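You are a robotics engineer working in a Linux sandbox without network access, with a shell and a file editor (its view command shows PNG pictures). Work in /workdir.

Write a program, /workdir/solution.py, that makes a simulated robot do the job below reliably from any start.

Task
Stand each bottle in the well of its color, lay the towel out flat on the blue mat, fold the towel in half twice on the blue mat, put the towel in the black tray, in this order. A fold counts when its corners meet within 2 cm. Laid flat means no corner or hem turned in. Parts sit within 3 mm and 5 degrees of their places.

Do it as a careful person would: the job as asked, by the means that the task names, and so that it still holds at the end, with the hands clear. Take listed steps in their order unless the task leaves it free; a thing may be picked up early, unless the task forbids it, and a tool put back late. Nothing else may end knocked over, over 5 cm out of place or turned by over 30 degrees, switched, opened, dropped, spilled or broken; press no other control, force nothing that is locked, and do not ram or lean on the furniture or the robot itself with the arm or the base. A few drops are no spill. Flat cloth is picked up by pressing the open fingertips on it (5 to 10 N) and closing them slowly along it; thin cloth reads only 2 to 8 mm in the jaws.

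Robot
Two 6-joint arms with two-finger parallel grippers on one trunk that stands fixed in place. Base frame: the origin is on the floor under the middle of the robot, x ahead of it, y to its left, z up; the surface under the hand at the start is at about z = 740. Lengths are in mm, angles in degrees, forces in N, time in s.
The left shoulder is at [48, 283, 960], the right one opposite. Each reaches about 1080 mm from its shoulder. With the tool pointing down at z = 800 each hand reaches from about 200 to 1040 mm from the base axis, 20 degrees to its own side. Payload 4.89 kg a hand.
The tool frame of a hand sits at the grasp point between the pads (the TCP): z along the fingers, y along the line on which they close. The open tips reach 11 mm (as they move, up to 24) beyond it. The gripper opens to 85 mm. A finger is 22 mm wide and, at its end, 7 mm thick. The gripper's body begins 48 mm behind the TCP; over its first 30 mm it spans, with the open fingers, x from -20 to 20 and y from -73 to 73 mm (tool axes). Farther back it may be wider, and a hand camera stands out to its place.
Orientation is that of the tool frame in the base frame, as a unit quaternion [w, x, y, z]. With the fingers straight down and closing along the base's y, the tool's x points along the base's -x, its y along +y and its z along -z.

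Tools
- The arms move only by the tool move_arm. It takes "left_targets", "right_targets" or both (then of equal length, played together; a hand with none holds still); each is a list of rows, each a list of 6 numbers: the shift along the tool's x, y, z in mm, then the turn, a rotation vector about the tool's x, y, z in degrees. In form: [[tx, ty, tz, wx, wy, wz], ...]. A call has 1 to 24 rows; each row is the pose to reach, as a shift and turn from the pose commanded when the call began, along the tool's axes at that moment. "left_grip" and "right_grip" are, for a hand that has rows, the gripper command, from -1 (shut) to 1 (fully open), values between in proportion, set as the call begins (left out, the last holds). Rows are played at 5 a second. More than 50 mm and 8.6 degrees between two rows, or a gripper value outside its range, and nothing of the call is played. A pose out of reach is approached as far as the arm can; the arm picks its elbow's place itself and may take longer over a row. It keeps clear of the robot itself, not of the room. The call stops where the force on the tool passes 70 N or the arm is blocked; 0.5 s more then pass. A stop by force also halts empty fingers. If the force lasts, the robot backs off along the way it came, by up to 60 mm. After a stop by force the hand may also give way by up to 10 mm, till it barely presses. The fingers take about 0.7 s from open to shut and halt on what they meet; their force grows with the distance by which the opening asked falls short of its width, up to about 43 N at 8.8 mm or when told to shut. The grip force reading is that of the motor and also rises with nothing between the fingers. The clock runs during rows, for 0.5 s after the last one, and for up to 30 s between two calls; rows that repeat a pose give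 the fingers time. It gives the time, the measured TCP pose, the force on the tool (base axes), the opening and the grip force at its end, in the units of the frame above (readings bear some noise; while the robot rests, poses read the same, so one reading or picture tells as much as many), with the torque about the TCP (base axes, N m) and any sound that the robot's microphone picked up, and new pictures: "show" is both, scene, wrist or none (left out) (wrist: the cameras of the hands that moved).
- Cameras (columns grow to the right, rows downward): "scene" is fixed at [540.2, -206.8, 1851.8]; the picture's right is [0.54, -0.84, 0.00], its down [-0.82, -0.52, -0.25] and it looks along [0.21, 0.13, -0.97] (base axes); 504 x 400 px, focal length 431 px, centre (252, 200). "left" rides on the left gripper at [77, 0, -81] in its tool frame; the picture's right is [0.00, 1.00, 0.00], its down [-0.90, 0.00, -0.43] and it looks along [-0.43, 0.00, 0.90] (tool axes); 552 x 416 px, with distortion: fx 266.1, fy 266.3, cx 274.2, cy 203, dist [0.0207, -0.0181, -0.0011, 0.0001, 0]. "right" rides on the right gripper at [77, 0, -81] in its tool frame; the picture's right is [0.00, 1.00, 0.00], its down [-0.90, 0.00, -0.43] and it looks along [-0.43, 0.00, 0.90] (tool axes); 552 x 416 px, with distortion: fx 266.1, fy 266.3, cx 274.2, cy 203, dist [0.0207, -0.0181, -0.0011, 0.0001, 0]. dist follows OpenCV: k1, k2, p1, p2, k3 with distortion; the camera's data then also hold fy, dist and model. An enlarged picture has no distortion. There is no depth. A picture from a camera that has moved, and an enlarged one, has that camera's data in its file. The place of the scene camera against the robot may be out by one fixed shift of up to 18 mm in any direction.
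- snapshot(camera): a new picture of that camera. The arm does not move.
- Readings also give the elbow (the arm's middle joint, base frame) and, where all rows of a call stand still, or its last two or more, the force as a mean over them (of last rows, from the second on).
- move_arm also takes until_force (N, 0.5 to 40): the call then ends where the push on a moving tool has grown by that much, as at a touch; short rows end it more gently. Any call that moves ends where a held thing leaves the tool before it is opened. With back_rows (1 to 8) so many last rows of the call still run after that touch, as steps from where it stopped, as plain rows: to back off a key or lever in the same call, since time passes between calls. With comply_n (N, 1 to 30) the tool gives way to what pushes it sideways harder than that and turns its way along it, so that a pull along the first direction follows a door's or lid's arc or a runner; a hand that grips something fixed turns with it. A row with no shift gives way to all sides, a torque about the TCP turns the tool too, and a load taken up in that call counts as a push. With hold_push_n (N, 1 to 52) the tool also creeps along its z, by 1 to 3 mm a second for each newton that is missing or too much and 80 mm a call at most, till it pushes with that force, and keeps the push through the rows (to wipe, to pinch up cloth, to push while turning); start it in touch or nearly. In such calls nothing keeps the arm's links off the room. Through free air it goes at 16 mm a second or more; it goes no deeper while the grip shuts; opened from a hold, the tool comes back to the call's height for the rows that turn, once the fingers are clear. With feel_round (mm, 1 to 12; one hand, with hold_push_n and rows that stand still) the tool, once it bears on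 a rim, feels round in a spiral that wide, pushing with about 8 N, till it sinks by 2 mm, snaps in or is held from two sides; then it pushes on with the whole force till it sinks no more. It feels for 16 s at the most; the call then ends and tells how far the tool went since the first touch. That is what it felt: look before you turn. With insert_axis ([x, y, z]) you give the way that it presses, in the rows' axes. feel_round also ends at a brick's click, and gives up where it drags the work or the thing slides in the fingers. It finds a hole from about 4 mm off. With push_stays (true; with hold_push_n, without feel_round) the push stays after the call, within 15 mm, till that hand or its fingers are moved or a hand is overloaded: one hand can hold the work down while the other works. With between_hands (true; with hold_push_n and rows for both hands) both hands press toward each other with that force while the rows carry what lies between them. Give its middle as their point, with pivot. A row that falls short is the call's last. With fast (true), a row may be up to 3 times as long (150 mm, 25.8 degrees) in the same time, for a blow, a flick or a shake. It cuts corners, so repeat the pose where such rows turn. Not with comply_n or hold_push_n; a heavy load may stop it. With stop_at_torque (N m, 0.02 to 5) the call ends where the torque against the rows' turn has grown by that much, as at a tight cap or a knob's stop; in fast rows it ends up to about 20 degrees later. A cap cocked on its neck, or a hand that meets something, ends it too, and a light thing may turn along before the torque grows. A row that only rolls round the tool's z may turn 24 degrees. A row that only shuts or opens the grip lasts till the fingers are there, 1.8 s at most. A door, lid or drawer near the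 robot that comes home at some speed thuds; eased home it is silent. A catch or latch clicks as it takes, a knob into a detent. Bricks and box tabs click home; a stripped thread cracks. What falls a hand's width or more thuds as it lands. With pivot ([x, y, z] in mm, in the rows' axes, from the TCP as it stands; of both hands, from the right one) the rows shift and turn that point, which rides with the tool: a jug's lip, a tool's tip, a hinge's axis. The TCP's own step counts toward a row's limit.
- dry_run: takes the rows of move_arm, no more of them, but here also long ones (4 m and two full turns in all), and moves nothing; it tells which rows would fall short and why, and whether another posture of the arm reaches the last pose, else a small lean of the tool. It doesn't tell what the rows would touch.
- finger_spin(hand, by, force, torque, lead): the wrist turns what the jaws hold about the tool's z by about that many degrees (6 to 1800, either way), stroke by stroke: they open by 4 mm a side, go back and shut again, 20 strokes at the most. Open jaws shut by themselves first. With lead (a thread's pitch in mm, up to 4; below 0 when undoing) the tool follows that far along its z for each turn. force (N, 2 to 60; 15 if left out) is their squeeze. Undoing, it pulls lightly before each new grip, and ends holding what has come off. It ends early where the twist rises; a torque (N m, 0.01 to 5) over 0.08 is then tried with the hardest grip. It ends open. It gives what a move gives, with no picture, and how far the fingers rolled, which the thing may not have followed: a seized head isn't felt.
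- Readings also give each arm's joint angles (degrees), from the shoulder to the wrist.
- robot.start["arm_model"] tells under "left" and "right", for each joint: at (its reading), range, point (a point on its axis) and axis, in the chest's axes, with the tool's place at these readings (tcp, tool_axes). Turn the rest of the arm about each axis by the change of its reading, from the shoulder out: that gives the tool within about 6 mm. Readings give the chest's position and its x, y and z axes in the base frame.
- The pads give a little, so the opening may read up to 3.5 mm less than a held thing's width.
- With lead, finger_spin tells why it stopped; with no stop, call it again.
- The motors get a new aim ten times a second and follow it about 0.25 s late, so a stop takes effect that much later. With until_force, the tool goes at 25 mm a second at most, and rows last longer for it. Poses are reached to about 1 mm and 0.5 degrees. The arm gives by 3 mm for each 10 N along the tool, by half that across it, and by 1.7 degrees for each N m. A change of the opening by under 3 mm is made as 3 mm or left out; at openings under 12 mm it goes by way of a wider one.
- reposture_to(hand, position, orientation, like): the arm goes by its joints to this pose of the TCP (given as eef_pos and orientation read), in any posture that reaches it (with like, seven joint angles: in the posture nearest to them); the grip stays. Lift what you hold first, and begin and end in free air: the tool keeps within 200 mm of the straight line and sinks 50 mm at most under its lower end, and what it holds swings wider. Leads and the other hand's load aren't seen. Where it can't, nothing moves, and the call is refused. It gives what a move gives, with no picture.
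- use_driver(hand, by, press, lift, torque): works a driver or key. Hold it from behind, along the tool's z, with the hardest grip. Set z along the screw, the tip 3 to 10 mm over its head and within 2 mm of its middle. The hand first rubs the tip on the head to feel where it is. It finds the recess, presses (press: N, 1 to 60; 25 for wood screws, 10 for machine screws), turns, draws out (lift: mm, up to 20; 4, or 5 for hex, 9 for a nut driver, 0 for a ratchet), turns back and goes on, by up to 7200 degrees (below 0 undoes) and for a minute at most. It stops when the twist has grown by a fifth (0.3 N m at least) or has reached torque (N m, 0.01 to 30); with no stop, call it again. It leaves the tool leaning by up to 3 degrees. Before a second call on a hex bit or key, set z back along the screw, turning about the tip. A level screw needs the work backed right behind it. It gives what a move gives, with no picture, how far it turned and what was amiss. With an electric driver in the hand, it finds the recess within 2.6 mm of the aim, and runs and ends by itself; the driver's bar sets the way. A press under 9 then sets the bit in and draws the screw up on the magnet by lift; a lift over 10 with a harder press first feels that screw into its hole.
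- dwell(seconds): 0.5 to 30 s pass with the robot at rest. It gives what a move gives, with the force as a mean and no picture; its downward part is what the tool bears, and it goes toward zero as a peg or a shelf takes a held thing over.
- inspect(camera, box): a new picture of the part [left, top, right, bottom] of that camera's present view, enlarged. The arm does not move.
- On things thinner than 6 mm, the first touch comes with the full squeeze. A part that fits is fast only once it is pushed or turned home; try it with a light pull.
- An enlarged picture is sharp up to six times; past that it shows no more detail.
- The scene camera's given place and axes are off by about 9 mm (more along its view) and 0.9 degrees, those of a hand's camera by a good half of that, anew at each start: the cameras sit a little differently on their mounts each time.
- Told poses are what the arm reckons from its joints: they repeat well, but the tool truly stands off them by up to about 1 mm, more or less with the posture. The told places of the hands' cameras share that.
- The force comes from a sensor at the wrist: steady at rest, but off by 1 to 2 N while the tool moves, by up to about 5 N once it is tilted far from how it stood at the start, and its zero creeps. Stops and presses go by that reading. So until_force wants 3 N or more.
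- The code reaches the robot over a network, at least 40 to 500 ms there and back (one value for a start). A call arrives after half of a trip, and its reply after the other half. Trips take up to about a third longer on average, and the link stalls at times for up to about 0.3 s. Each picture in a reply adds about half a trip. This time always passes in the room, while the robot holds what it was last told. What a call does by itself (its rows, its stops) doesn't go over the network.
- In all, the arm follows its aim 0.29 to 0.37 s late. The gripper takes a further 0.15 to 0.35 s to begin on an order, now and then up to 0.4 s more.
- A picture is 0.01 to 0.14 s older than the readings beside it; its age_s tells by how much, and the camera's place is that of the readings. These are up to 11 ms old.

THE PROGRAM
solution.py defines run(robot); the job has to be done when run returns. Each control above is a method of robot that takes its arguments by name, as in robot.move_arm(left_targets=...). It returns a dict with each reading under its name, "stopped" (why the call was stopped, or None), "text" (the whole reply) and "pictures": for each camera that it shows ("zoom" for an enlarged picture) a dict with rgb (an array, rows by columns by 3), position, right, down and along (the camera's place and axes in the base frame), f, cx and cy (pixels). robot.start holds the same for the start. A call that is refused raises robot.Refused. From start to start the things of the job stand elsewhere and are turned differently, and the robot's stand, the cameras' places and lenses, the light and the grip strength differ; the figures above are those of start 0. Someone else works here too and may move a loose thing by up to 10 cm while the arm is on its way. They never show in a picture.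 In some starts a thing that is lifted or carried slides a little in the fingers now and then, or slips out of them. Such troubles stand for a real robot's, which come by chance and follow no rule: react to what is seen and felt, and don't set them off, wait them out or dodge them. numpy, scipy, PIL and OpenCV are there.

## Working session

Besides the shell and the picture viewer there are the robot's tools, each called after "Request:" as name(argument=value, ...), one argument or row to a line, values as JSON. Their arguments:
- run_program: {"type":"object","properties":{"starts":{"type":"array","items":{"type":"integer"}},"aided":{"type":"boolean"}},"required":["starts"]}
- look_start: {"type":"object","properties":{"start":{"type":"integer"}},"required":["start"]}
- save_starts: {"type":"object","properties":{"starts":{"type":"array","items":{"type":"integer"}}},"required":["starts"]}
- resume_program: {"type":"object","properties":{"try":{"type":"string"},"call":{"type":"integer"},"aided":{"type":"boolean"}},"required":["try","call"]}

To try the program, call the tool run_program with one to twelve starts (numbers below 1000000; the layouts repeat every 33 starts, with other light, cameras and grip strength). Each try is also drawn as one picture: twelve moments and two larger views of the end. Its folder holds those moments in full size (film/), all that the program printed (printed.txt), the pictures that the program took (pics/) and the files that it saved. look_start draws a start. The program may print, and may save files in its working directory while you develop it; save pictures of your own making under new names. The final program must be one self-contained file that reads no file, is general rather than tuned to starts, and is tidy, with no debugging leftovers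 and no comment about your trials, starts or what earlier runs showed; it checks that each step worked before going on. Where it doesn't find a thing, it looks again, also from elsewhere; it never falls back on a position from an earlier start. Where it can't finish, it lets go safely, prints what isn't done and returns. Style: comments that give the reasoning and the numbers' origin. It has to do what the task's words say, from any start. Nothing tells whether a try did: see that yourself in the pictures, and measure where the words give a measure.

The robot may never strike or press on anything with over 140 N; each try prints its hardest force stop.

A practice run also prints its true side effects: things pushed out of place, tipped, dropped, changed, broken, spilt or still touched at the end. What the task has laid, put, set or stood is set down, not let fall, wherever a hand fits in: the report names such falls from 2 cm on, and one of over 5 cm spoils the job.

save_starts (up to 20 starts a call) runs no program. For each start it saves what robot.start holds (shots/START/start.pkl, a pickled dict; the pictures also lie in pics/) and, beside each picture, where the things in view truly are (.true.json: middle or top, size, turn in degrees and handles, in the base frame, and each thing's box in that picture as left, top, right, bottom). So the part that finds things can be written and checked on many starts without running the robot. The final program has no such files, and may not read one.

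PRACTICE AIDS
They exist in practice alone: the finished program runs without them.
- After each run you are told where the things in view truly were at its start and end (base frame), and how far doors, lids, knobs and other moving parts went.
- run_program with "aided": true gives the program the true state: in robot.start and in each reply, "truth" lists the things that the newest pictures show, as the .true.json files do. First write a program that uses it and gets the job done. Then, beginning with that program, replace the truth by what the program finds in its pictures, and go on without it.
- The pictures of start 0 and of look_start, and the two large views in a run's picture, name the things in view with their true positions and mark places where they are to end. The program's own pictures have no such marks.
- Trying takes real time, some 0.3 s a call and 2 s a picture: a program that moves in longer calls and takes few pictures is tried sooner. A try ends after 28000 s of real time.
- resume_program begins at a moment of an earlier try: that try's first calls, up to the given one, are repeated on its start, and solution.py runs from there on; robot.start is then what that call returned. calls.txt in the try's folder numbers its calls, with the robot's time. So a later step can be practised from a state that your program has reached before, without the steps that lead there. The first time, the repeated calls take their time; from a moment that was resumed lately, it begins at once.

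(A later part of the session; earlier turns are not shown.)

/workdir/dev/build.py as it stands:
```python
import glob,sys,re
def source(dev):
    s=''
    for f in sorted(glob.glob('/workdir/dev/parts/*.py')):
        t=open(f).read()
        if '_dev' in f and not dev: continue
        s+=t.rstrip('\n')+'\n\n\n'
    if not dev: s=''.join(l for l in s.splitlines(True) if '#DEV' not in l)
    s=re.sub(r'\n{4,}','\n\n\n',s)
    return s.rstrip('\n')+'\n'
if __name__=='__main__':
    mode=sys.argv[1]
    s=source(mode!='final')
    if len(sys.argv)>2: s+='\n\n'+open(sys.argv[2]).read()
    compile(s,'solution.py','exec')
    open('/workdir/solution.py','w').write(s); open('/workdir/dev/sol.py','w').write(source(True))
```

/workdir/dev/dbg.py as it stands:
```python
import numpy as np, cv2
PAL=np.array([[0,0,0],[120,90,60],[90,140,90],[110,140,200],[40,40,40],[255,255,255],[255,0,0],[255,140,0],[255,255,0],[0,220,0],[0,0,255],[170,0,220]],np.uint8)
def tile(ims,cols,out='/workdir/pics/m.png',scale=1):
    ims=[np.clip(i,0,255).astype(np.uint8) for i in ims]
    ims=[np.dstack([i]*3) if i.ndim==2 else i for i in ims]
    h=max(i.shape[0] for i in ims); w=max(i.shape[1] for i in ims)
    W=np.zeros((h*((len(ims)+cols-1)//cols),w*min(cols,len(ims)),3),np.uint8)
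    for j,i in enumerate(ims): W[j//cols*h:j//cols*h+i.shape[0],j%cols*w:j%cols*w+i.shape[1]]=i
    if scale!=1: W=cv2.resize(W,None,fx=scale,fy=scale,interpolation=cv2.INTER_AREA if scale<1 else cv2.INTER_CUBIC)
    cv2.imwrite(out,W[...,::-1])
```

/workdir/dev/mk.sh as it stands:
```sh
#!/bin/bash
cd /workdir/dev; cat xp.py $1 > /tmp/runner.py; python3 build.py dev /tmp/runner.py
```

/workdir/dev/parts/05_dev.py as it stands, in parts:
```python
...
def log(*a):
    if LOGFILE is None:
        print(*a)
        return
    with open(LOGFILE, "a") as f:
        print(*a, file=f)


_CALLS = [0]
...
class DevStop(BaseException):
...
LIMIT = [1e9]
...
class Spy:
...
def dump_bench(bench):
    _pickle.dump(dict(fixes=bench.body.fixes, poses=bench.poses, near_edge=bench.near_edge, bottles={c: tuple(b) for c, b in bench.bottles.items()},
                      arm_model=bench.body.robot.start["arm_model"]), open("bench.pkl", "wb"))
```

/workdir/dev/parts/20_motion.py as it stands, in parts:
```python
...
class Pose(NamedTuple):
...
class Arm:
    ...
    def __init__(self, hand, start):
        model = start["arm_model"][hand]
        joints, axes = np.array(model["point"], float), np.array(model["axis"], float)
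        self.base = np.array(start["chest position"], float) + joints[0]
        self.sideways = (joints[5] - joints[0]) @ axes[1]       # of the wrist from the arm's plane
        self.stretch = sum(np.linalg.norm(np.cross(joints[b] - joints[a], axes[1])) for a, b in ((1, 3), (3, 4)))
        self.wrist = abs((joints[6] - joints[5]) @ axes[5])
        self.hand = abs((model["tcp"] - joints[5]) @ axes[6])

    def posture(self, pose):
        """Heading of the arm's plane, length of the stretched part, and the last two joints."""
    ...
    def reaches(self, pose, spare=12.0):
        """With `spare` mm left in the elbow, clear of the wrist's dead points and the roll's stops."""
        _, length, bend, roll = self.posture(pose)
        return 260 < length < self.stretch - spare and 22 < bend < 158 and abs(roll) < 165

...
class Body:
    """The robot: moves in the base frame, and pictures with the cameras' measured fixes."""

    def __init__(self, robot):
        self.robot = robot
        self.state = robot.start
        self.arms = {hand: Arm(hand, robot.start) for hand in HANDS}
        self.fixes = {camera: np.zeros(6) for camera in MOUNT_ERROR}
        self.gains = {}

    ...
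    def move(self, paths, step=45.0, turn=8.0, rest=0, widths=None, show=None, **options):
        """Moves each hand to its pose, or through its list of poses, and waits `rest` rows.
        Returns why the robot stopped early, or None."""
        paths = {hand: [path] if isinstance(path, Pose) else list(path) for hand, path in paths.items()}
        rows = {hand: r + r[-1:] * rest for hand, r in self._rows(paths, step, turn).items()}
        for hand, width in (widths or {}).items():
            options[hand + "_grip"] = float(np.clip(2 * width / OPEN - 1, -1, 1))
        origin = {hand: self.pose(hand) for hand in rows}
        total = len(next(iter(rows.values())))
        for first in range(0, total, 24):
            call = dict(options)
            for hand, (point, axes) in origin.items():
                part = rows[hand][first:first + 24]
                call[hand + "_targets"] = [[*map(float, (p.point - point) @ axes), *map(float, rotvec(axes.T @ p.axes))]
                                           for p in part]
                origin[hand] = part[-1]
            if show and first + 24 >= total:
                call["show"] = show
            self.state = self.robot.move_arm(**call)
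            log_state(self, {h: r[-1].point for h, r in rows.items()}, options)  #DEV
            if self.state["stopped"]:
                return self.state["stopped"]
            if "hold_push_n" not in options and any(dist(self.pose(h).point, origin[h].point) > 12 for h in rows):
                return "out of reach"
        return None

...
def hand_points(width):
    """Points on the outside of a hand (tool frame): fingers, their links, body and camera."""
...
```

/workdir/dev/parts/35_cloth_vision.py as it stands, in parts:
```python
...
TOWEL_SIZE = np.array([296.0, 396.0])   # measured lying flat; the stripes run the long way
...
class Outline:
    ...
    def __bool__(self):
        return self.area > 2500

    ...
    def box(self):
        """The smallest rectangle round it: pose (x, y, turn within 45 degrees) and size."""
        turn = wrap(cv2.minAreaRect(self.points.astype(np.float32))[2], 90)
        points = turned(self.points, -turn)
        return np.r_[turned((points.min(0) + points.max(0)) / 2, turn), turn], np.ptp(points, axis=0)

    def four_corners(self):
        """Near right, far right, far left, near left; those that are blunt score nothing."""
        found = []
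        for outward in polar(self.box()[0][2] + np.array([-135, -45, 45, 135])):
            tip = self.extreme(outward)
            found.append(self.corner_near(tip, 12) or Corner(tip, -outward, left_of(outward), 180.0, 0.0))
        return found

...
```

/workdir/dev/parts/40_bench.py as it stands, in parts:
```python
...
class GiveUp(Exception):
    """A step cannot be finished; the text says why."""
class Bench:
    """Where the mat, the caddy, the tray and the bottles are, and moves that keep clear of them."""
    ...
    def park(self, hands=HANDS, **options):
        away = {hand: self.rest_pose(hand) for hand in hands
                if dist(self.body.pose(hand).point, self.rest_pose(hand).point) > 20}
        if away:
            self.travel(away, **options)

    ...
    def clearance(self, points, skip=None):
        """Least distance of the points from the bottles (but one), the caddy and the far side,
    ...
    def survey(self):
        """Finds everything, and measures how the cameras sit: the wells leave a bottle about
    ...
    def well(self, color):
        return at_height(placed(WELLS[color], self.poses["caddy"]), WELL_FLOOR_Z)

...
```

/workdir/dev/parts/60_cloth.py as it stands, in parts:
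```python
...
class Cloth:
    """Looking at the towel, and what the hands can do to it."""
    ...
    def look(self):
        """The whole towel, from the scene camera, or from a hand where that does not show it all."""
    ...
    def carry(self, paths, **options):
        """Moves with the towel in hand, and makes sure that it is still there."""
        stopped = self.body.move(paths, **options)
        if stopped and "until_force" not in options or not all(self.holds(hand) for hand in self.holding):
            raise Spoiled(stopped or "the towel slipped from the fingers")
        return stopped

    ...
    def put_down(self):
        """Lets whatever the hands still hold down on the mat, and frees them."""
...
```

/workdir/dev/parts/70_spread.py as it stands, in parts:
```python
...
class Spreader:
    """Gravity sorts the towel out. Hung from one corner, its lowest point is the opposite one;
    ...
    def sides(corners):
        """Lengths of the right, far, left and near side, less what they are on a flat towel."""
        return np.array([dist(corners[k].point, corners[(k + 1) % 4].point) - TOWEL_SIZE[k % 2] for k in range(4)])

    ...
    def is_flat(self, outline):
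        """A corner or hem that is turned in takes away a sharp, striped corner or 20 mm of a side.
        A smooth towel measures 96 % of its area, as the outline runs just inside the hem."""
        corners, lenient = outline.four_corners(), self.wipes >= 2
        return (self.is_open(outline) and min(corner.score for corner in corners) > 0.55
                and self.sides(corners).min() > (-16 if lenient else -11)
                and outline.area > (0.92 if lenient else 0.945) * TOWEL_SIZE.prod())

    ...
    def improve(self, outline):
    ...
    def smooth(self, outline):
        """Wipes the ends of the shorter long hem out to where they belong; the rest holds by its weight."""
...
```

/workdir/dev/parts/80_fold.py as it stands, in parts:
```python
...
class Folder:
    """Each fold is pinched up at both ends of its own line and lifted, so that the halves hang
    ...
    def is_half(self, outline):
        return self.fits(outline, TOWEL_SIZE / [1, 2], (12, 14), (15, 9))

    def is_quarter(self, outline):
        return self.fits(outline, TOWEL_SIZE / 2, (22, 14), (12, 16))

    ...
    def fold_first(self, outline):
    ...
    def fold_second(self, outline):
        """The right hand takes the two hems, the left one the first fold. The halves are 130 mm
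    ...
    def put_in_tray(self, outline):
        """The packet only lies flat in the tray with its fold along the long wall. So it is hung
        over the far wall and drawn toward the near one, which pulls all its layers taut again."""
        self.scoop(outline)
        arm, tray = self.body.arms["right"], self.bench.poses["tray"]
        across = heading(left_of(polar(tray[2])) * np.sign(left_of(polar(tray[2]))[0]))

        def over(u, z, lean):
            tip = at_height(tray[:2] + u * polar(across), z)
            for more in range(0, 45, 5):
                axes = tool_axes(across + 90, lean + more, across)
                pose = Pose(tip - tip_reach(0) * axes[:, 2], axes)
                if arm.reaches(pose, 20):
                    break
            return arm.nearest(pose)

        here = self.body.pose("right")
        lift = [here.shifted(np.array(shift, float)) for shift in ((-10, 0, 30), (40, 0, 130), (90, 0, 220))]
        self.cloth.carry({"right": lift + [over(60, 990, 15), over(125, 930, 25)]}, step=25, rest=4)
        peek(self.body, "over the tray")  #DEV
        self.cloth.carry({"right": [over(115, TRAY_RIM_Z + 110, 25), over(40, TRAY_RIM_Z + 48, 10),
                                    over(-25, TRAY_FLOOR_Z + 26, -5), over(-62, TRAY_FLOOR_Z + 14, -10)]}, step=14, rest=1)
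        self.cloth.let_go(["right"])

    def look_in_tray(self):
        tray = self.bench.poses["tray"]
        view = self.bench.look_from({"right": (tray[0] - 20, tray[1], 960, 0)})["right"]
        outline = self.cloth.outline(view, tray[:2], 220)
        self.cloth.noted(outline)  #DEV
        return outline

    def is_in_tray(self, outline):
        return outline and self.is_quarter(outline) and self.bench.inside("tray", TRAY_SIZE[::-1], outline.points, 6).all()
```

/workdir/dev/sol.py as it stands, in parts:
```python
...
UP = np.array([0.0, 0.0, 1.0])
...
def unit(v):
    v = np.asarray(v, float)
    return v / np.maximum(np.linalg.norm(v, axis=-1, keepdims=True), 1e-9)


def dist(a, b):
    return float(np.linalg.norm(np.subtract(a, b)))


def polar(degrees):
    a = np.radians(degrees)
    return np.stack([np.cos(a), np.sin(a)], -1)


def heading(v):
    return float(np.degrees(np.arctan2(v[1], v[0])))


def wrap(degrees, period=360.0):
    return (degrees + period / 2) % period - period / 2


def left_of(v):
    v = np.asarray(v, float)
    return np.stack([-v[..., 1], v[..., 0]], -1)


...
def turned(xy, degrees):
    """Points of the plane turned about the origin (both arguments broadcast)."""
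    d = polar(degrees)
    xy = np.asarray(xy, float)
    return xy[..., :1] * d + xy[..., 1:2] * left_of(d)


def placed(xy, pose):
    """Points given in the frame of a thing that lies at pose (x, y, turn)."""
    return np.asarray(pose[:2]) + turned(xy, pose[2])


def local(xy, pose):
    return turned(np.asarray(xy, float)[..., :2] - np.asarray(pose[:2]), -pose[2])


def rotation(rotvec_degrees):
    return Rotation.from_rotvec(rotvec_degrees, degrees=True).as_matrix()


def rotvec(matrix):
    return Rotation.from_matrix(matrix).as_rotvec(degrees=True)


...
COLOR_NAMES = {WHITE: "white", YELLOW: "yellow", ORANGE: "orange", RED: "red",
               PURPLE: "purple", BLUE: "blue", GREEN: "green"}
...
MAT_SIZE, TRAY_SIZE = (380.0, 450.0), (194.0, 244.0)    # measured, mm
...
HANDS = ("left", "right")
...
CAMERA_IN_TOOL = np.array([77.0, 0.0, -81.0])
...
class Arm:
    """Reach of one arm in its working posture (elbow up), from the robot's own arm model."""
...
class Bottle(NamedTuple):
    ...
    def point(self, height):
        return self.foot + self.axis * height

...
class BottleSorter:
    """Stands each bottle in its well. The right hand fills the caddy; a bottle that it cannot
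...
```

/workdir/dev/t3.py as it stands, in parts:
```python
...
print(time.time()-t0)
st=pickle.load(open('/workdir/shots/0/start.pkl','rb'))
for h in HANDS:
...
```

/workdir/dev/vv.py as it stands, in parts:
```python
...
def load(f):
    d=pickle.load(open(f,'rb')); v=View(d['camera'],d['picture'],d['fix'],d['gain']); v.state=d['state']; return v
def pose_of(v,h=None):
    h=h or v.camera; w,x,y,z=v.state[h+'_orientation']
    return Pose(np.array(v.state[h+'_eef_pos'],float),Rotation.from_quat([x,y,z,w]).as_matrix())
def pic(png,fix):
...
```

```bash
cd /workdir/dev; python3 - <<'E'
p='parts/80_fold.py'; s=open(p).read()
s=s.replace("across = heading(left_of(polar(tray[2])) * np.sign(left_of(polar(tray[2]))[0]))","across = wrap(tray[2], 180)")
s=s.replace('TRAY_SIZE[::-1]','TRAY_SIZE')
open(p,'w').write(s)
E
cat > parts/90_run.py <<'E'
# ---------------------------------------------------------------- the whole job

TOWEL_STEPS = ("lay the towel flat", "fold it once", "fold it a second time", "put it in the tray")


class TowelJob:
    """Looks at the towel before every move and does the next step only if the last one shows as
    done. Whatever goes wrong, it starts over by laying the towel flat."""

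    ROUNDS = 40

    def __init__(self, bench):
        self.bench, self.cloth = bench, Cloth(bench)
        self.spreader, self.folder = Spreader(self.cloth), Folder(self.cloth)
        self.done = 0       # steps seen to be done
        self.tried = 0      # steps carried out

    def run(self):
        for _ in range(self.ROUNDS):
            try:
                if self.advance():
                    return
            except Spoiled as trouble:
                log("SPOILED", trouble)  #DEV
                self.cloth.put_down()
        raise GiveUp("too many tries")

    def advance(self):
        """One look and one move. True once the towel lies folded in the tray."""
        folder, tried = self.folder, self.tried
        if tried == 4 and folder.is_in_tray(folder.look_in_tray()):
            self.done = 4
            return True
        outline = self.cloth.look()
        if tried == 3 and folder.is_quarter(outline):
            self.done, move = 3, folder.put_in_tray
        elif tried == 2 and folder.is_half(outline):
            self.done, move = 2, folder.fold_second
        elif self.spreader.is_flat(outline):
            self.done, move = 1, folder.fold_first
        else:
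            self.done, move = 0, self.spreader.improve
        log("== step", self.done, move.__name__, f"#{_CALLS[0]}")  #DEV
        STEP_HOOK(self)  #DEV
        self.tried = self.done
        move(outline)
        self.tried = self.done + 1
        return False


def run(robot):
    robot = Spy(robot)  #DEV
    bench = Bench(Body(robot))
    bench.survey()
    left_over = BottleSorter(bench).run()
    dump_bench(bench)  #DEV
    log("== bottles done", left_over, f"#{_CALLS[0]}")  #DEV
    job = TowelJob(bench)
    job.run()
    bench.park()
E
cat >> parts/05_dev.py <<'E'


MAX_STEPS = [14]


def STEP_HOOK(job):
    MAX_STEPS[0] -= 1
    if MAX_STEPS[0] < 0:
        raise DevStop()
E
cat > xp.py <<'E'
# helpers for experiments (appended after the dev build)
def resume(robot, folder, calls=0):
    robot = Spy(robot); _CALLS[0] = calls
    d = _pickle.load(open(f"/workdir/runs/{folder}/bench.pkl", "rb"))
    robot.start.setdefault("arm_model", d["arm_model"])
    body = Body(robot); bench = Bench(body)
    body.fixes = d["fixes"]; bench.poses = d["poses"]; bench.bottles = {c: Bottle(*b) for c, b in d["bottles"].items()}
    bench.near_edge = d.get("near_edge", bench.poses["mat"][0] - 208)
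    dump_bench(bench)
    return body, bench

P = lambda *p: np.array(p, float)
import os
def claim(n):
    for k in range(n):
        try:
            os.close(os.open(f"/workdir/dev/claims/{k}", os.O_CREAT | os.O_EXCL)); return k
        except FileExistsError: pass
    return 0
E
cat > r1.py <<'E'
def run(robot):
    body, bench = resume(robot, "008_start0", 152)
    job = TowelJob(bench); job.tried = 2; MAX_STEPS[0] = 2
    try: job.run()
    except DevStop: pass
    print(job.done)
E
./mk.sh r1.py
```

```text
(no output)
```

Request:
resume_program(
  try="015_start0",
  call=152,
  aided=true,
)

```text
start 0: the program crashed; ended at 396 s after 1 calls; force stops 0; side effects: none; picture: runs/037_start0/film.png
truly, at the start (base frame, mm): color wheel caddy middle [679.0, -420.0, 758.0], turned 174.0 degrees; white squeeze bottle middle [763.0, 25.0, 798.0], turned 161.0 degrees; red squeeze bottle middle [891.0, -103.0, 798.0], turned -124.0 degrees; orange squeeze bottle middle [690.0, -121.0, 798.0], turned 110.0 degrees; yellow squeeze bottle middle [929.0, 96.0, 798.0], turned 71.0 degrees; green squeeze bottle middle [799.0, 85.0, 798.0], turned 108.0 degrees; blue squeeze bottle middle [785.0, -202.0, 798.0], turned -51.0 degrees; purple squeeze bottle middle [769.0, -78.0, 798.0], turned 33.0 degrees; towel middle [829.0, 377.0, 761.0], its own corners [[791.0, 335.0, 741.0], [929.0, 346.0, 754.0], [869.0, 404.0, 753.0], [686.0, 426.0, 741.0]], 27% lying open; blue mat top [815.0, -15.0, 742.0], turned -90.0 degrees; linen tray top [910.0, -429.0, 744.0], turned -101.0 degrees
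truly, at the end (base frame, mm): color wheel caddy middle [679.0, -420.0, 758.0], turned 174.0 degrees; white squeeze bottle middle [680.0, -420.0, 804.0], turned 161.0 degrees; red squeeze bottle middle [647.0, -464.0, 804.0], turned -64.0 degrees; orange squeeze bottle middle [624.0, -414.0, 804.0], turned 115.0 degrees; yellow squeeze bottle middle [657.0, -370.0, 804.0], turned -28.0 degrees; green squeeze bottle middle [712.0, -376.0, 804.0], turned 88.0 degrees; blue squeeze bottle middle [734.0, -425.0, 804.0], turned -52.0 degrees; purple squeeze bottle middle [702.0, -470.0, 804.0], turned -12.0 degrees; towel middle [799.0, 53.0, 744.0], its own corners [[650.0, -39.0, 745.0], [947.0, -42.0, 747.0], [949.0, -41.0, 746.0], [653.0, -38.0, 744.0]], 51% lying open; blue mat top [815.0, -15.0, 742.0], turned -90.0 degrees; linen tray top [910.0, -429.0, 744.0], turned -101.0 degrees
Traceback (most recent call last):
  File "solution.py", line 2102, in run
    try: job.run()
         ~~~~~~~^^
  File "solution.py", line 2038, in run
    if self.advance():
       ~~~~~~~~~~~~^^
  File "solution.py", line 2051, in advance
    outline = self.cloth.look()
  File "solution.py", line 1448, in look
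    if best:
       ^^^^
TypeError: __bool__ should return bool, returned numpy.bool
```

```bash
cd /workdir/dev; sed -i 's/        return self.area > 2500/        return bool(self.area > 2500)/' parts/35_cloth_vision.py
cat > fake.py <<'E'
# kinematic stand-in for catching python errors and checking reach; draws the towel as flat polygons
from vv import *
import vv
D=pickle.load(open('/workdir/runs/008_start0/bench.pkl','rb'))
S0=pickle.load(open('/workdir/shots/0/start.pkl','rb'))
class Fake:
    class Refused(Exception): pass
    def __init__(s,mat):
        s.start={k:v for k,v in S0.items() if k!='pictures'}; s.st=dict(s.start); s.st['text']=''; s.mat=np.array(mat,float); s.shape=None; s.spans=[434,324]; s.n=0; s.bad=[]
        s.arms={h:Arm(h,S0) for h in HANDS}; s.on_open=None; s.track=[]
    def pose(s,h):
        w,x,y,z=s.st[h+'_orientation']; return Pose(np.array(s.st[h+'_eef_pos'],float),Rotation.from_quat([x,y,z,w]).as_matrix())
    def render(s,cam,box=None):
        if cam=='scene':
            p=dict(S0['pictures']['scene']); H,W=400,504
            if box is not None:
                k=W/(box[2]-box[0]); p.update(f=p['f']*k,cx=(p['cx']-box[0])*k,cy=(p['cy']-box[1])*k)
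        else:
            P_=s.pose(cam); H,W=416,552
            p=dict(position=P_.point+P_.axes@CAMERA_IN_TOOL,right=P_.axes@[0,1,0],down=P_.axes@unit([-.9,0,-.43]),along=P_.axes@unit([-.43,0,.9]),f=266.,cx=276.,cy=208.)
        u,v=np.meshgrid(np.arange(W)+.5,np.arange(H)+.5)
        r=((u-p['cx'])/p['f'])[...,None]*np.array(p['right'])+((v-p['cy'])/p['f'])[...,None]*np.array(p['down'])+np.array(p['along'])
        o=np.array(p['position']); xy=(o+r*((744-o[2])/np.minimum(r[...,2],-1e-3))[...,None])[...,:2]
        im=np.zeros((H,W,3),np.uint8); im[:]=(96,132,96)
        im[(np.abs(xy-s.mat)<np.array(MAT_SIZE)/2).all(-1)]=(60,90,150)
        for pose,lo,hi in s.shape:
            q=local(xy,pose); m=((q>lo)&(q<hi)).all(-1)
            im[m]=(175,165,140); im[m&(np.abs(wrap(q[...,0],45))<3)]=(50,70,130)
        p['rgb']=im; return p
    def snapshot(s,camera): return dict(pictures={camera:s.render(camera)})
    def inspect(s,camera,box): return dict(pictures={'zoom':s.render(camera,box)})
    def move_arm(s,**k):
        s.n+=1; st=dict(s.st); st['stopped']=None; st['pictures']={}
        hands=[h for h in HANDS if h+'_targets' in k]; o={h:s.pose(h) for h in hands}; last={h:np.zeros(6) for h in hands}
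        assert len({len(k[h+'_targets']) for h in hands})==1
        for i in range(len(k[hands[0]+'_targets'])):
            now={}
            for h in hands:
                r=np.array(k[h+'_targets'][i]); 
                ang=np.linalg.norm(rotvec(rotation(last[h][3:]).T@rotation(r[3:])))
                if dist(r[:3],last[h][:3])>50 or ang>8.6: s.bad.append(('row',s.n,h,dist(r[:3],last[h][:3]),ang))
                last[h]=r; p=now[h]=Pose(o[h].point+o[h].axes@r[:3],o[h].axes@rotation(r[3:]))
                if not s.arms[h].reaches(p,0): s.bad.append(('reach',s.n,h,p.point.round(),np.round(s.arms[h].posture(p))))
                s.track.append((s.n,h,p,st[h+'_width']))
            if 'until_force' in k and len(hands)==2 and dist(now['left'].tip,now['right'].tip)>s.spans[0]:
                st['stopped']='force'; s.spans=s.spans[1:]+s.spans[:1]; break
        for h in hands:
            p=now[h]; st[h+'_eef_pos']=p.point.tolist(); x,y,z,w=Rotation.from_matrix(p.axes).as_quat(); st[h+'_orientation']=[w,x,y,z]
            st[h+'_force']=(-k.get('hold_push_n',0)*p.axes[:,2]).tolist()
            if h+'_grip' in k: st[h+'_width']=max(2.0,(k[h+'_grip']+1)/2*85)
        s.st=st
        if k.get('show'): st['pictures']={c:s.render(c) for c in (hands if k['show']=='wrist' else ['scene'])}
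        return st
def setup(mat,caddy=(-117,-309,5),tray=(113,-409,10)):
    f=Fake(mat); body=Body(f); bench=Bench(body); m=np.array([*mat,0.])
    bench.poses=dict(mat=m,caddy=m+caddy,tray=m+tray); bench.near_edge=mat[0]-208
    bench.bottles={c:Bottle(c,bench.well(c),UP) for c in COLOR_NAMES}
    return f,body,bench
def report(f,bench,name):
    cl=min((bench.clearance(p.point+hand_points(w)@p.axes.T),n,h) for n,h,p,w in f.track) if f.track else None
    print('  ',name,'calls',f.n,'clear',cl and (round(cl[0]),cl[1],cl[2]),'BAD' if f.bad else '',f.bad[:2],len(f.bad)); f.bad=[]; f.track=[]
E
cat > t_fake.py <<'E'
from fake import *
import fake, vv, sys
vv.log=lambda *a:None; vv.keep_view=lambda v,p,b:setattr(v,'number',0)
H=TOWEL_SIZE/2
for mat in ((815,-15),(815,85),(815,-115),(865,-115)):
    print(mat); m=np.array(mat,float)
    f,body,bench=setup(mat); job=TowelJob(bench); c,sp,fo=job.cloth,job.spreader,job.folder
    def attempt(name,fn):
        try: fn()
        except Spoiled as e: print('   SPOILED',name,e); c.put_down()
        report(f,bench,name)
    for side,xs in ((1,(-40,8,3)),(-1,(30,8,-3))):
        f.shape=[(np.r_[m+xs[:2],xs[2]],-H,H)]; f.spans=[324]; sp.wipes=9
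        o=c.look(); attempt('relay',lambda:sp.improve(o))
    f.shape=[(np.r_[m+(-25,8),2],-H,H)]
    o=c.look(); print('   flat',sp.is_flat(o),sp.sides(o.four_corners())); attempt('smooth',lambda:sp.smooth(o))
    attempt('fold1',lambda:fo.fold_first(o))
    f.shape=[(np.r_[m+(-25,150),1],-H,H*[1,0])]
    vv.ledge=lambda *a:10.0
    o=c.look(); print('   half',fo.is_half(o),o.box()); attempt('fold2',lambda:fo.fold_second(o))
    f.shape=[(np.r_[m+(-175,150),1],H*[0,-1],H*[1,0])]
    o=c.look(); print('   quarter',fo.is_quarter(o),o.box()); attempt('tray',lambda:fo.put_in_tray(o))
    f.shape=[(np.r_[placed([-74,99],bench.poses['tray']),10],H*[0,-1],H*[1,0])]
    print('   in tray',fo.is_in_tray(fo.look_in_tray()))
    o=c.look(); attempt('fetch',lambda:sp.improve(o))
    # heap -> cone -> triangle
    f.shape=[(np.r_[m+(40,330),40],-H,H*[0.1,-0.1])]
    o=c.look(); carry=c.carry; stage=[0]
    def look2(look=c.look):
        t=body.pose('left').tip[:2]; r=body.pose('right').tip[:2]
        if c.holding=={'left'}: f.shape=[(np.r_[t+(0,-450),45]+np.r_[turned(H,45),0],-H,H*[-0.2,-0.2])]
        if c.holding=={'right'}: f.shape=[(np.r_[r+(205,290),-38]-np.r_[turned(H,-38),0],H*[0,-0.8],H)]
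        return look()
    c.look=look2; f.spans=[434,324]
    attempt('unfold',lambda:sp.improve(o))
E
python3 t_fake.py
```

```text
(815, -15)
   relay calls 18 clear (51, 12, 'right')  [] 0
   relay calls 36 clear (29, 21, 'left')  [] 0
   flat True [-0.7 -3.   0.1 -3.4]
   smooth calls 42 clear (25, 38, 'right')  [] 0
   fold1 calls 54 clear (39, 43, 'right')  [] 0
   half True (array([791.6,  36. ,   1. ]), array([296.7, 197.8]))
   fold2 calls 68 clear (31, 58, 'right')  [] 0
   quarter True (array([717.2,  37.3,   1. ]), array([146. , 198.1]))
   tray calls 80 clear (17, 78, 'right')  [] 0
   in tray True
   SPOILED fetch the towel lay out of reach
   fetch calls 93 clear (63, 84, 'right')  [] 0
   unfold calls 134 clear (34, 114, 'right')  [] 0
(815, 85)
   relay calls 18 clear (51, 12, 'right')  [] 0
   relay calls 36 clear (26, 21, 'left')  [] 0
   flat True [ 0.4 -3.1  0.2 -3.4]
   smooth calls 42 clear (26, 38, 'right')  [] 0
   fold1 calls 54 clear (39, 43, 'right')  [] 0
   half True (array([791.6, 135.9,   1. ]), array([296.7, 197.8]))
   fold2 calls 68 clear (31, 58, 'right')  [] 0
   quarter True (array([717.2, 137.2,   1.1]), array([145.9, 198. ]))
   tray calls 80 clear (17, 78, 'right')  [] 0
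   in tray True
   SPOILED fetch the towel lay out of reach
   fetch calls 93 clear (63, 84, 'right')  [] 0
   unfold calls 134 clear (34, 114, 'right')  [] 0
(815, -115)
   relay calls 18 clear (51, 12, 'right')  [] 0
   relay calls 36 clear (36, 21, 'left')  [] 0
   flat True [ 0.1 -1.7  0.4 -2.6]
   smooth calls 42 clear (25, 38, 'right')  [] 0
   fold1 calls 54 clear (39, 43, 'right')  [] 0
   half True (array([791.6, -64.1,   1. ]), array([296.7, 198. ]))
   fold2 calls 68 clear (31, 58, 'right')  [] 0
   quarter True (array([717.2, -62.8,   0.9]), array([145.8, 197.9]))
   tray calls 80 clear (17, 78, 'right')  [] 0
   in tray True
   SPOILED fetch the towel lay out of reach
   fetch calls 93 clear (63, 84, 'right')  [] 0
   unfold calls 134 clear (34, 114, 'right')  [] 0
(865, -115)
   relay calls 18 clear (51, 12, 'right')  [] 0
   relay calls 36 clear (45, 21, 'right')  [] 0
   flat True [ 0.2 -2.8 -0.2 -2.6]
   smooth calls 42 clear (44, 39, 'right')  [] 0
   fold1 calls 54 clear (97, 43, 'right')  [] 0
   half True (array([841.6, -64.1,   1. ]), array([296.5, 198. ]))
   fold2 calls 68 clear (31, 61, 'right')  [] 0
   quarter True (array([767.1, -62.7,   1. ]), array([145.7, 198.1]))
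   tray calls 80 clear (28, 78, 'right')  [] 0
   in tray True
   SPOILED fetch the towel lay out of reach
   fetch calls 93 clear (42, 84, 'right')  [] 0
   unfold calls 134 clear (34, 114, 'right')  [] 0
```

```bash
cd /workdir/dev; cat > r_all.py <<'E'
_run = run
def run(robot):
    MAX_STEPS[0] = 9
    LIMIT[0] = 3000
    try: _run(robot)
    except DevStop: print("dev stop")
    except GiveUp as e: print("gave up", e)
E
python3 build.py dev r_all.py
```

```text
(no output)
```

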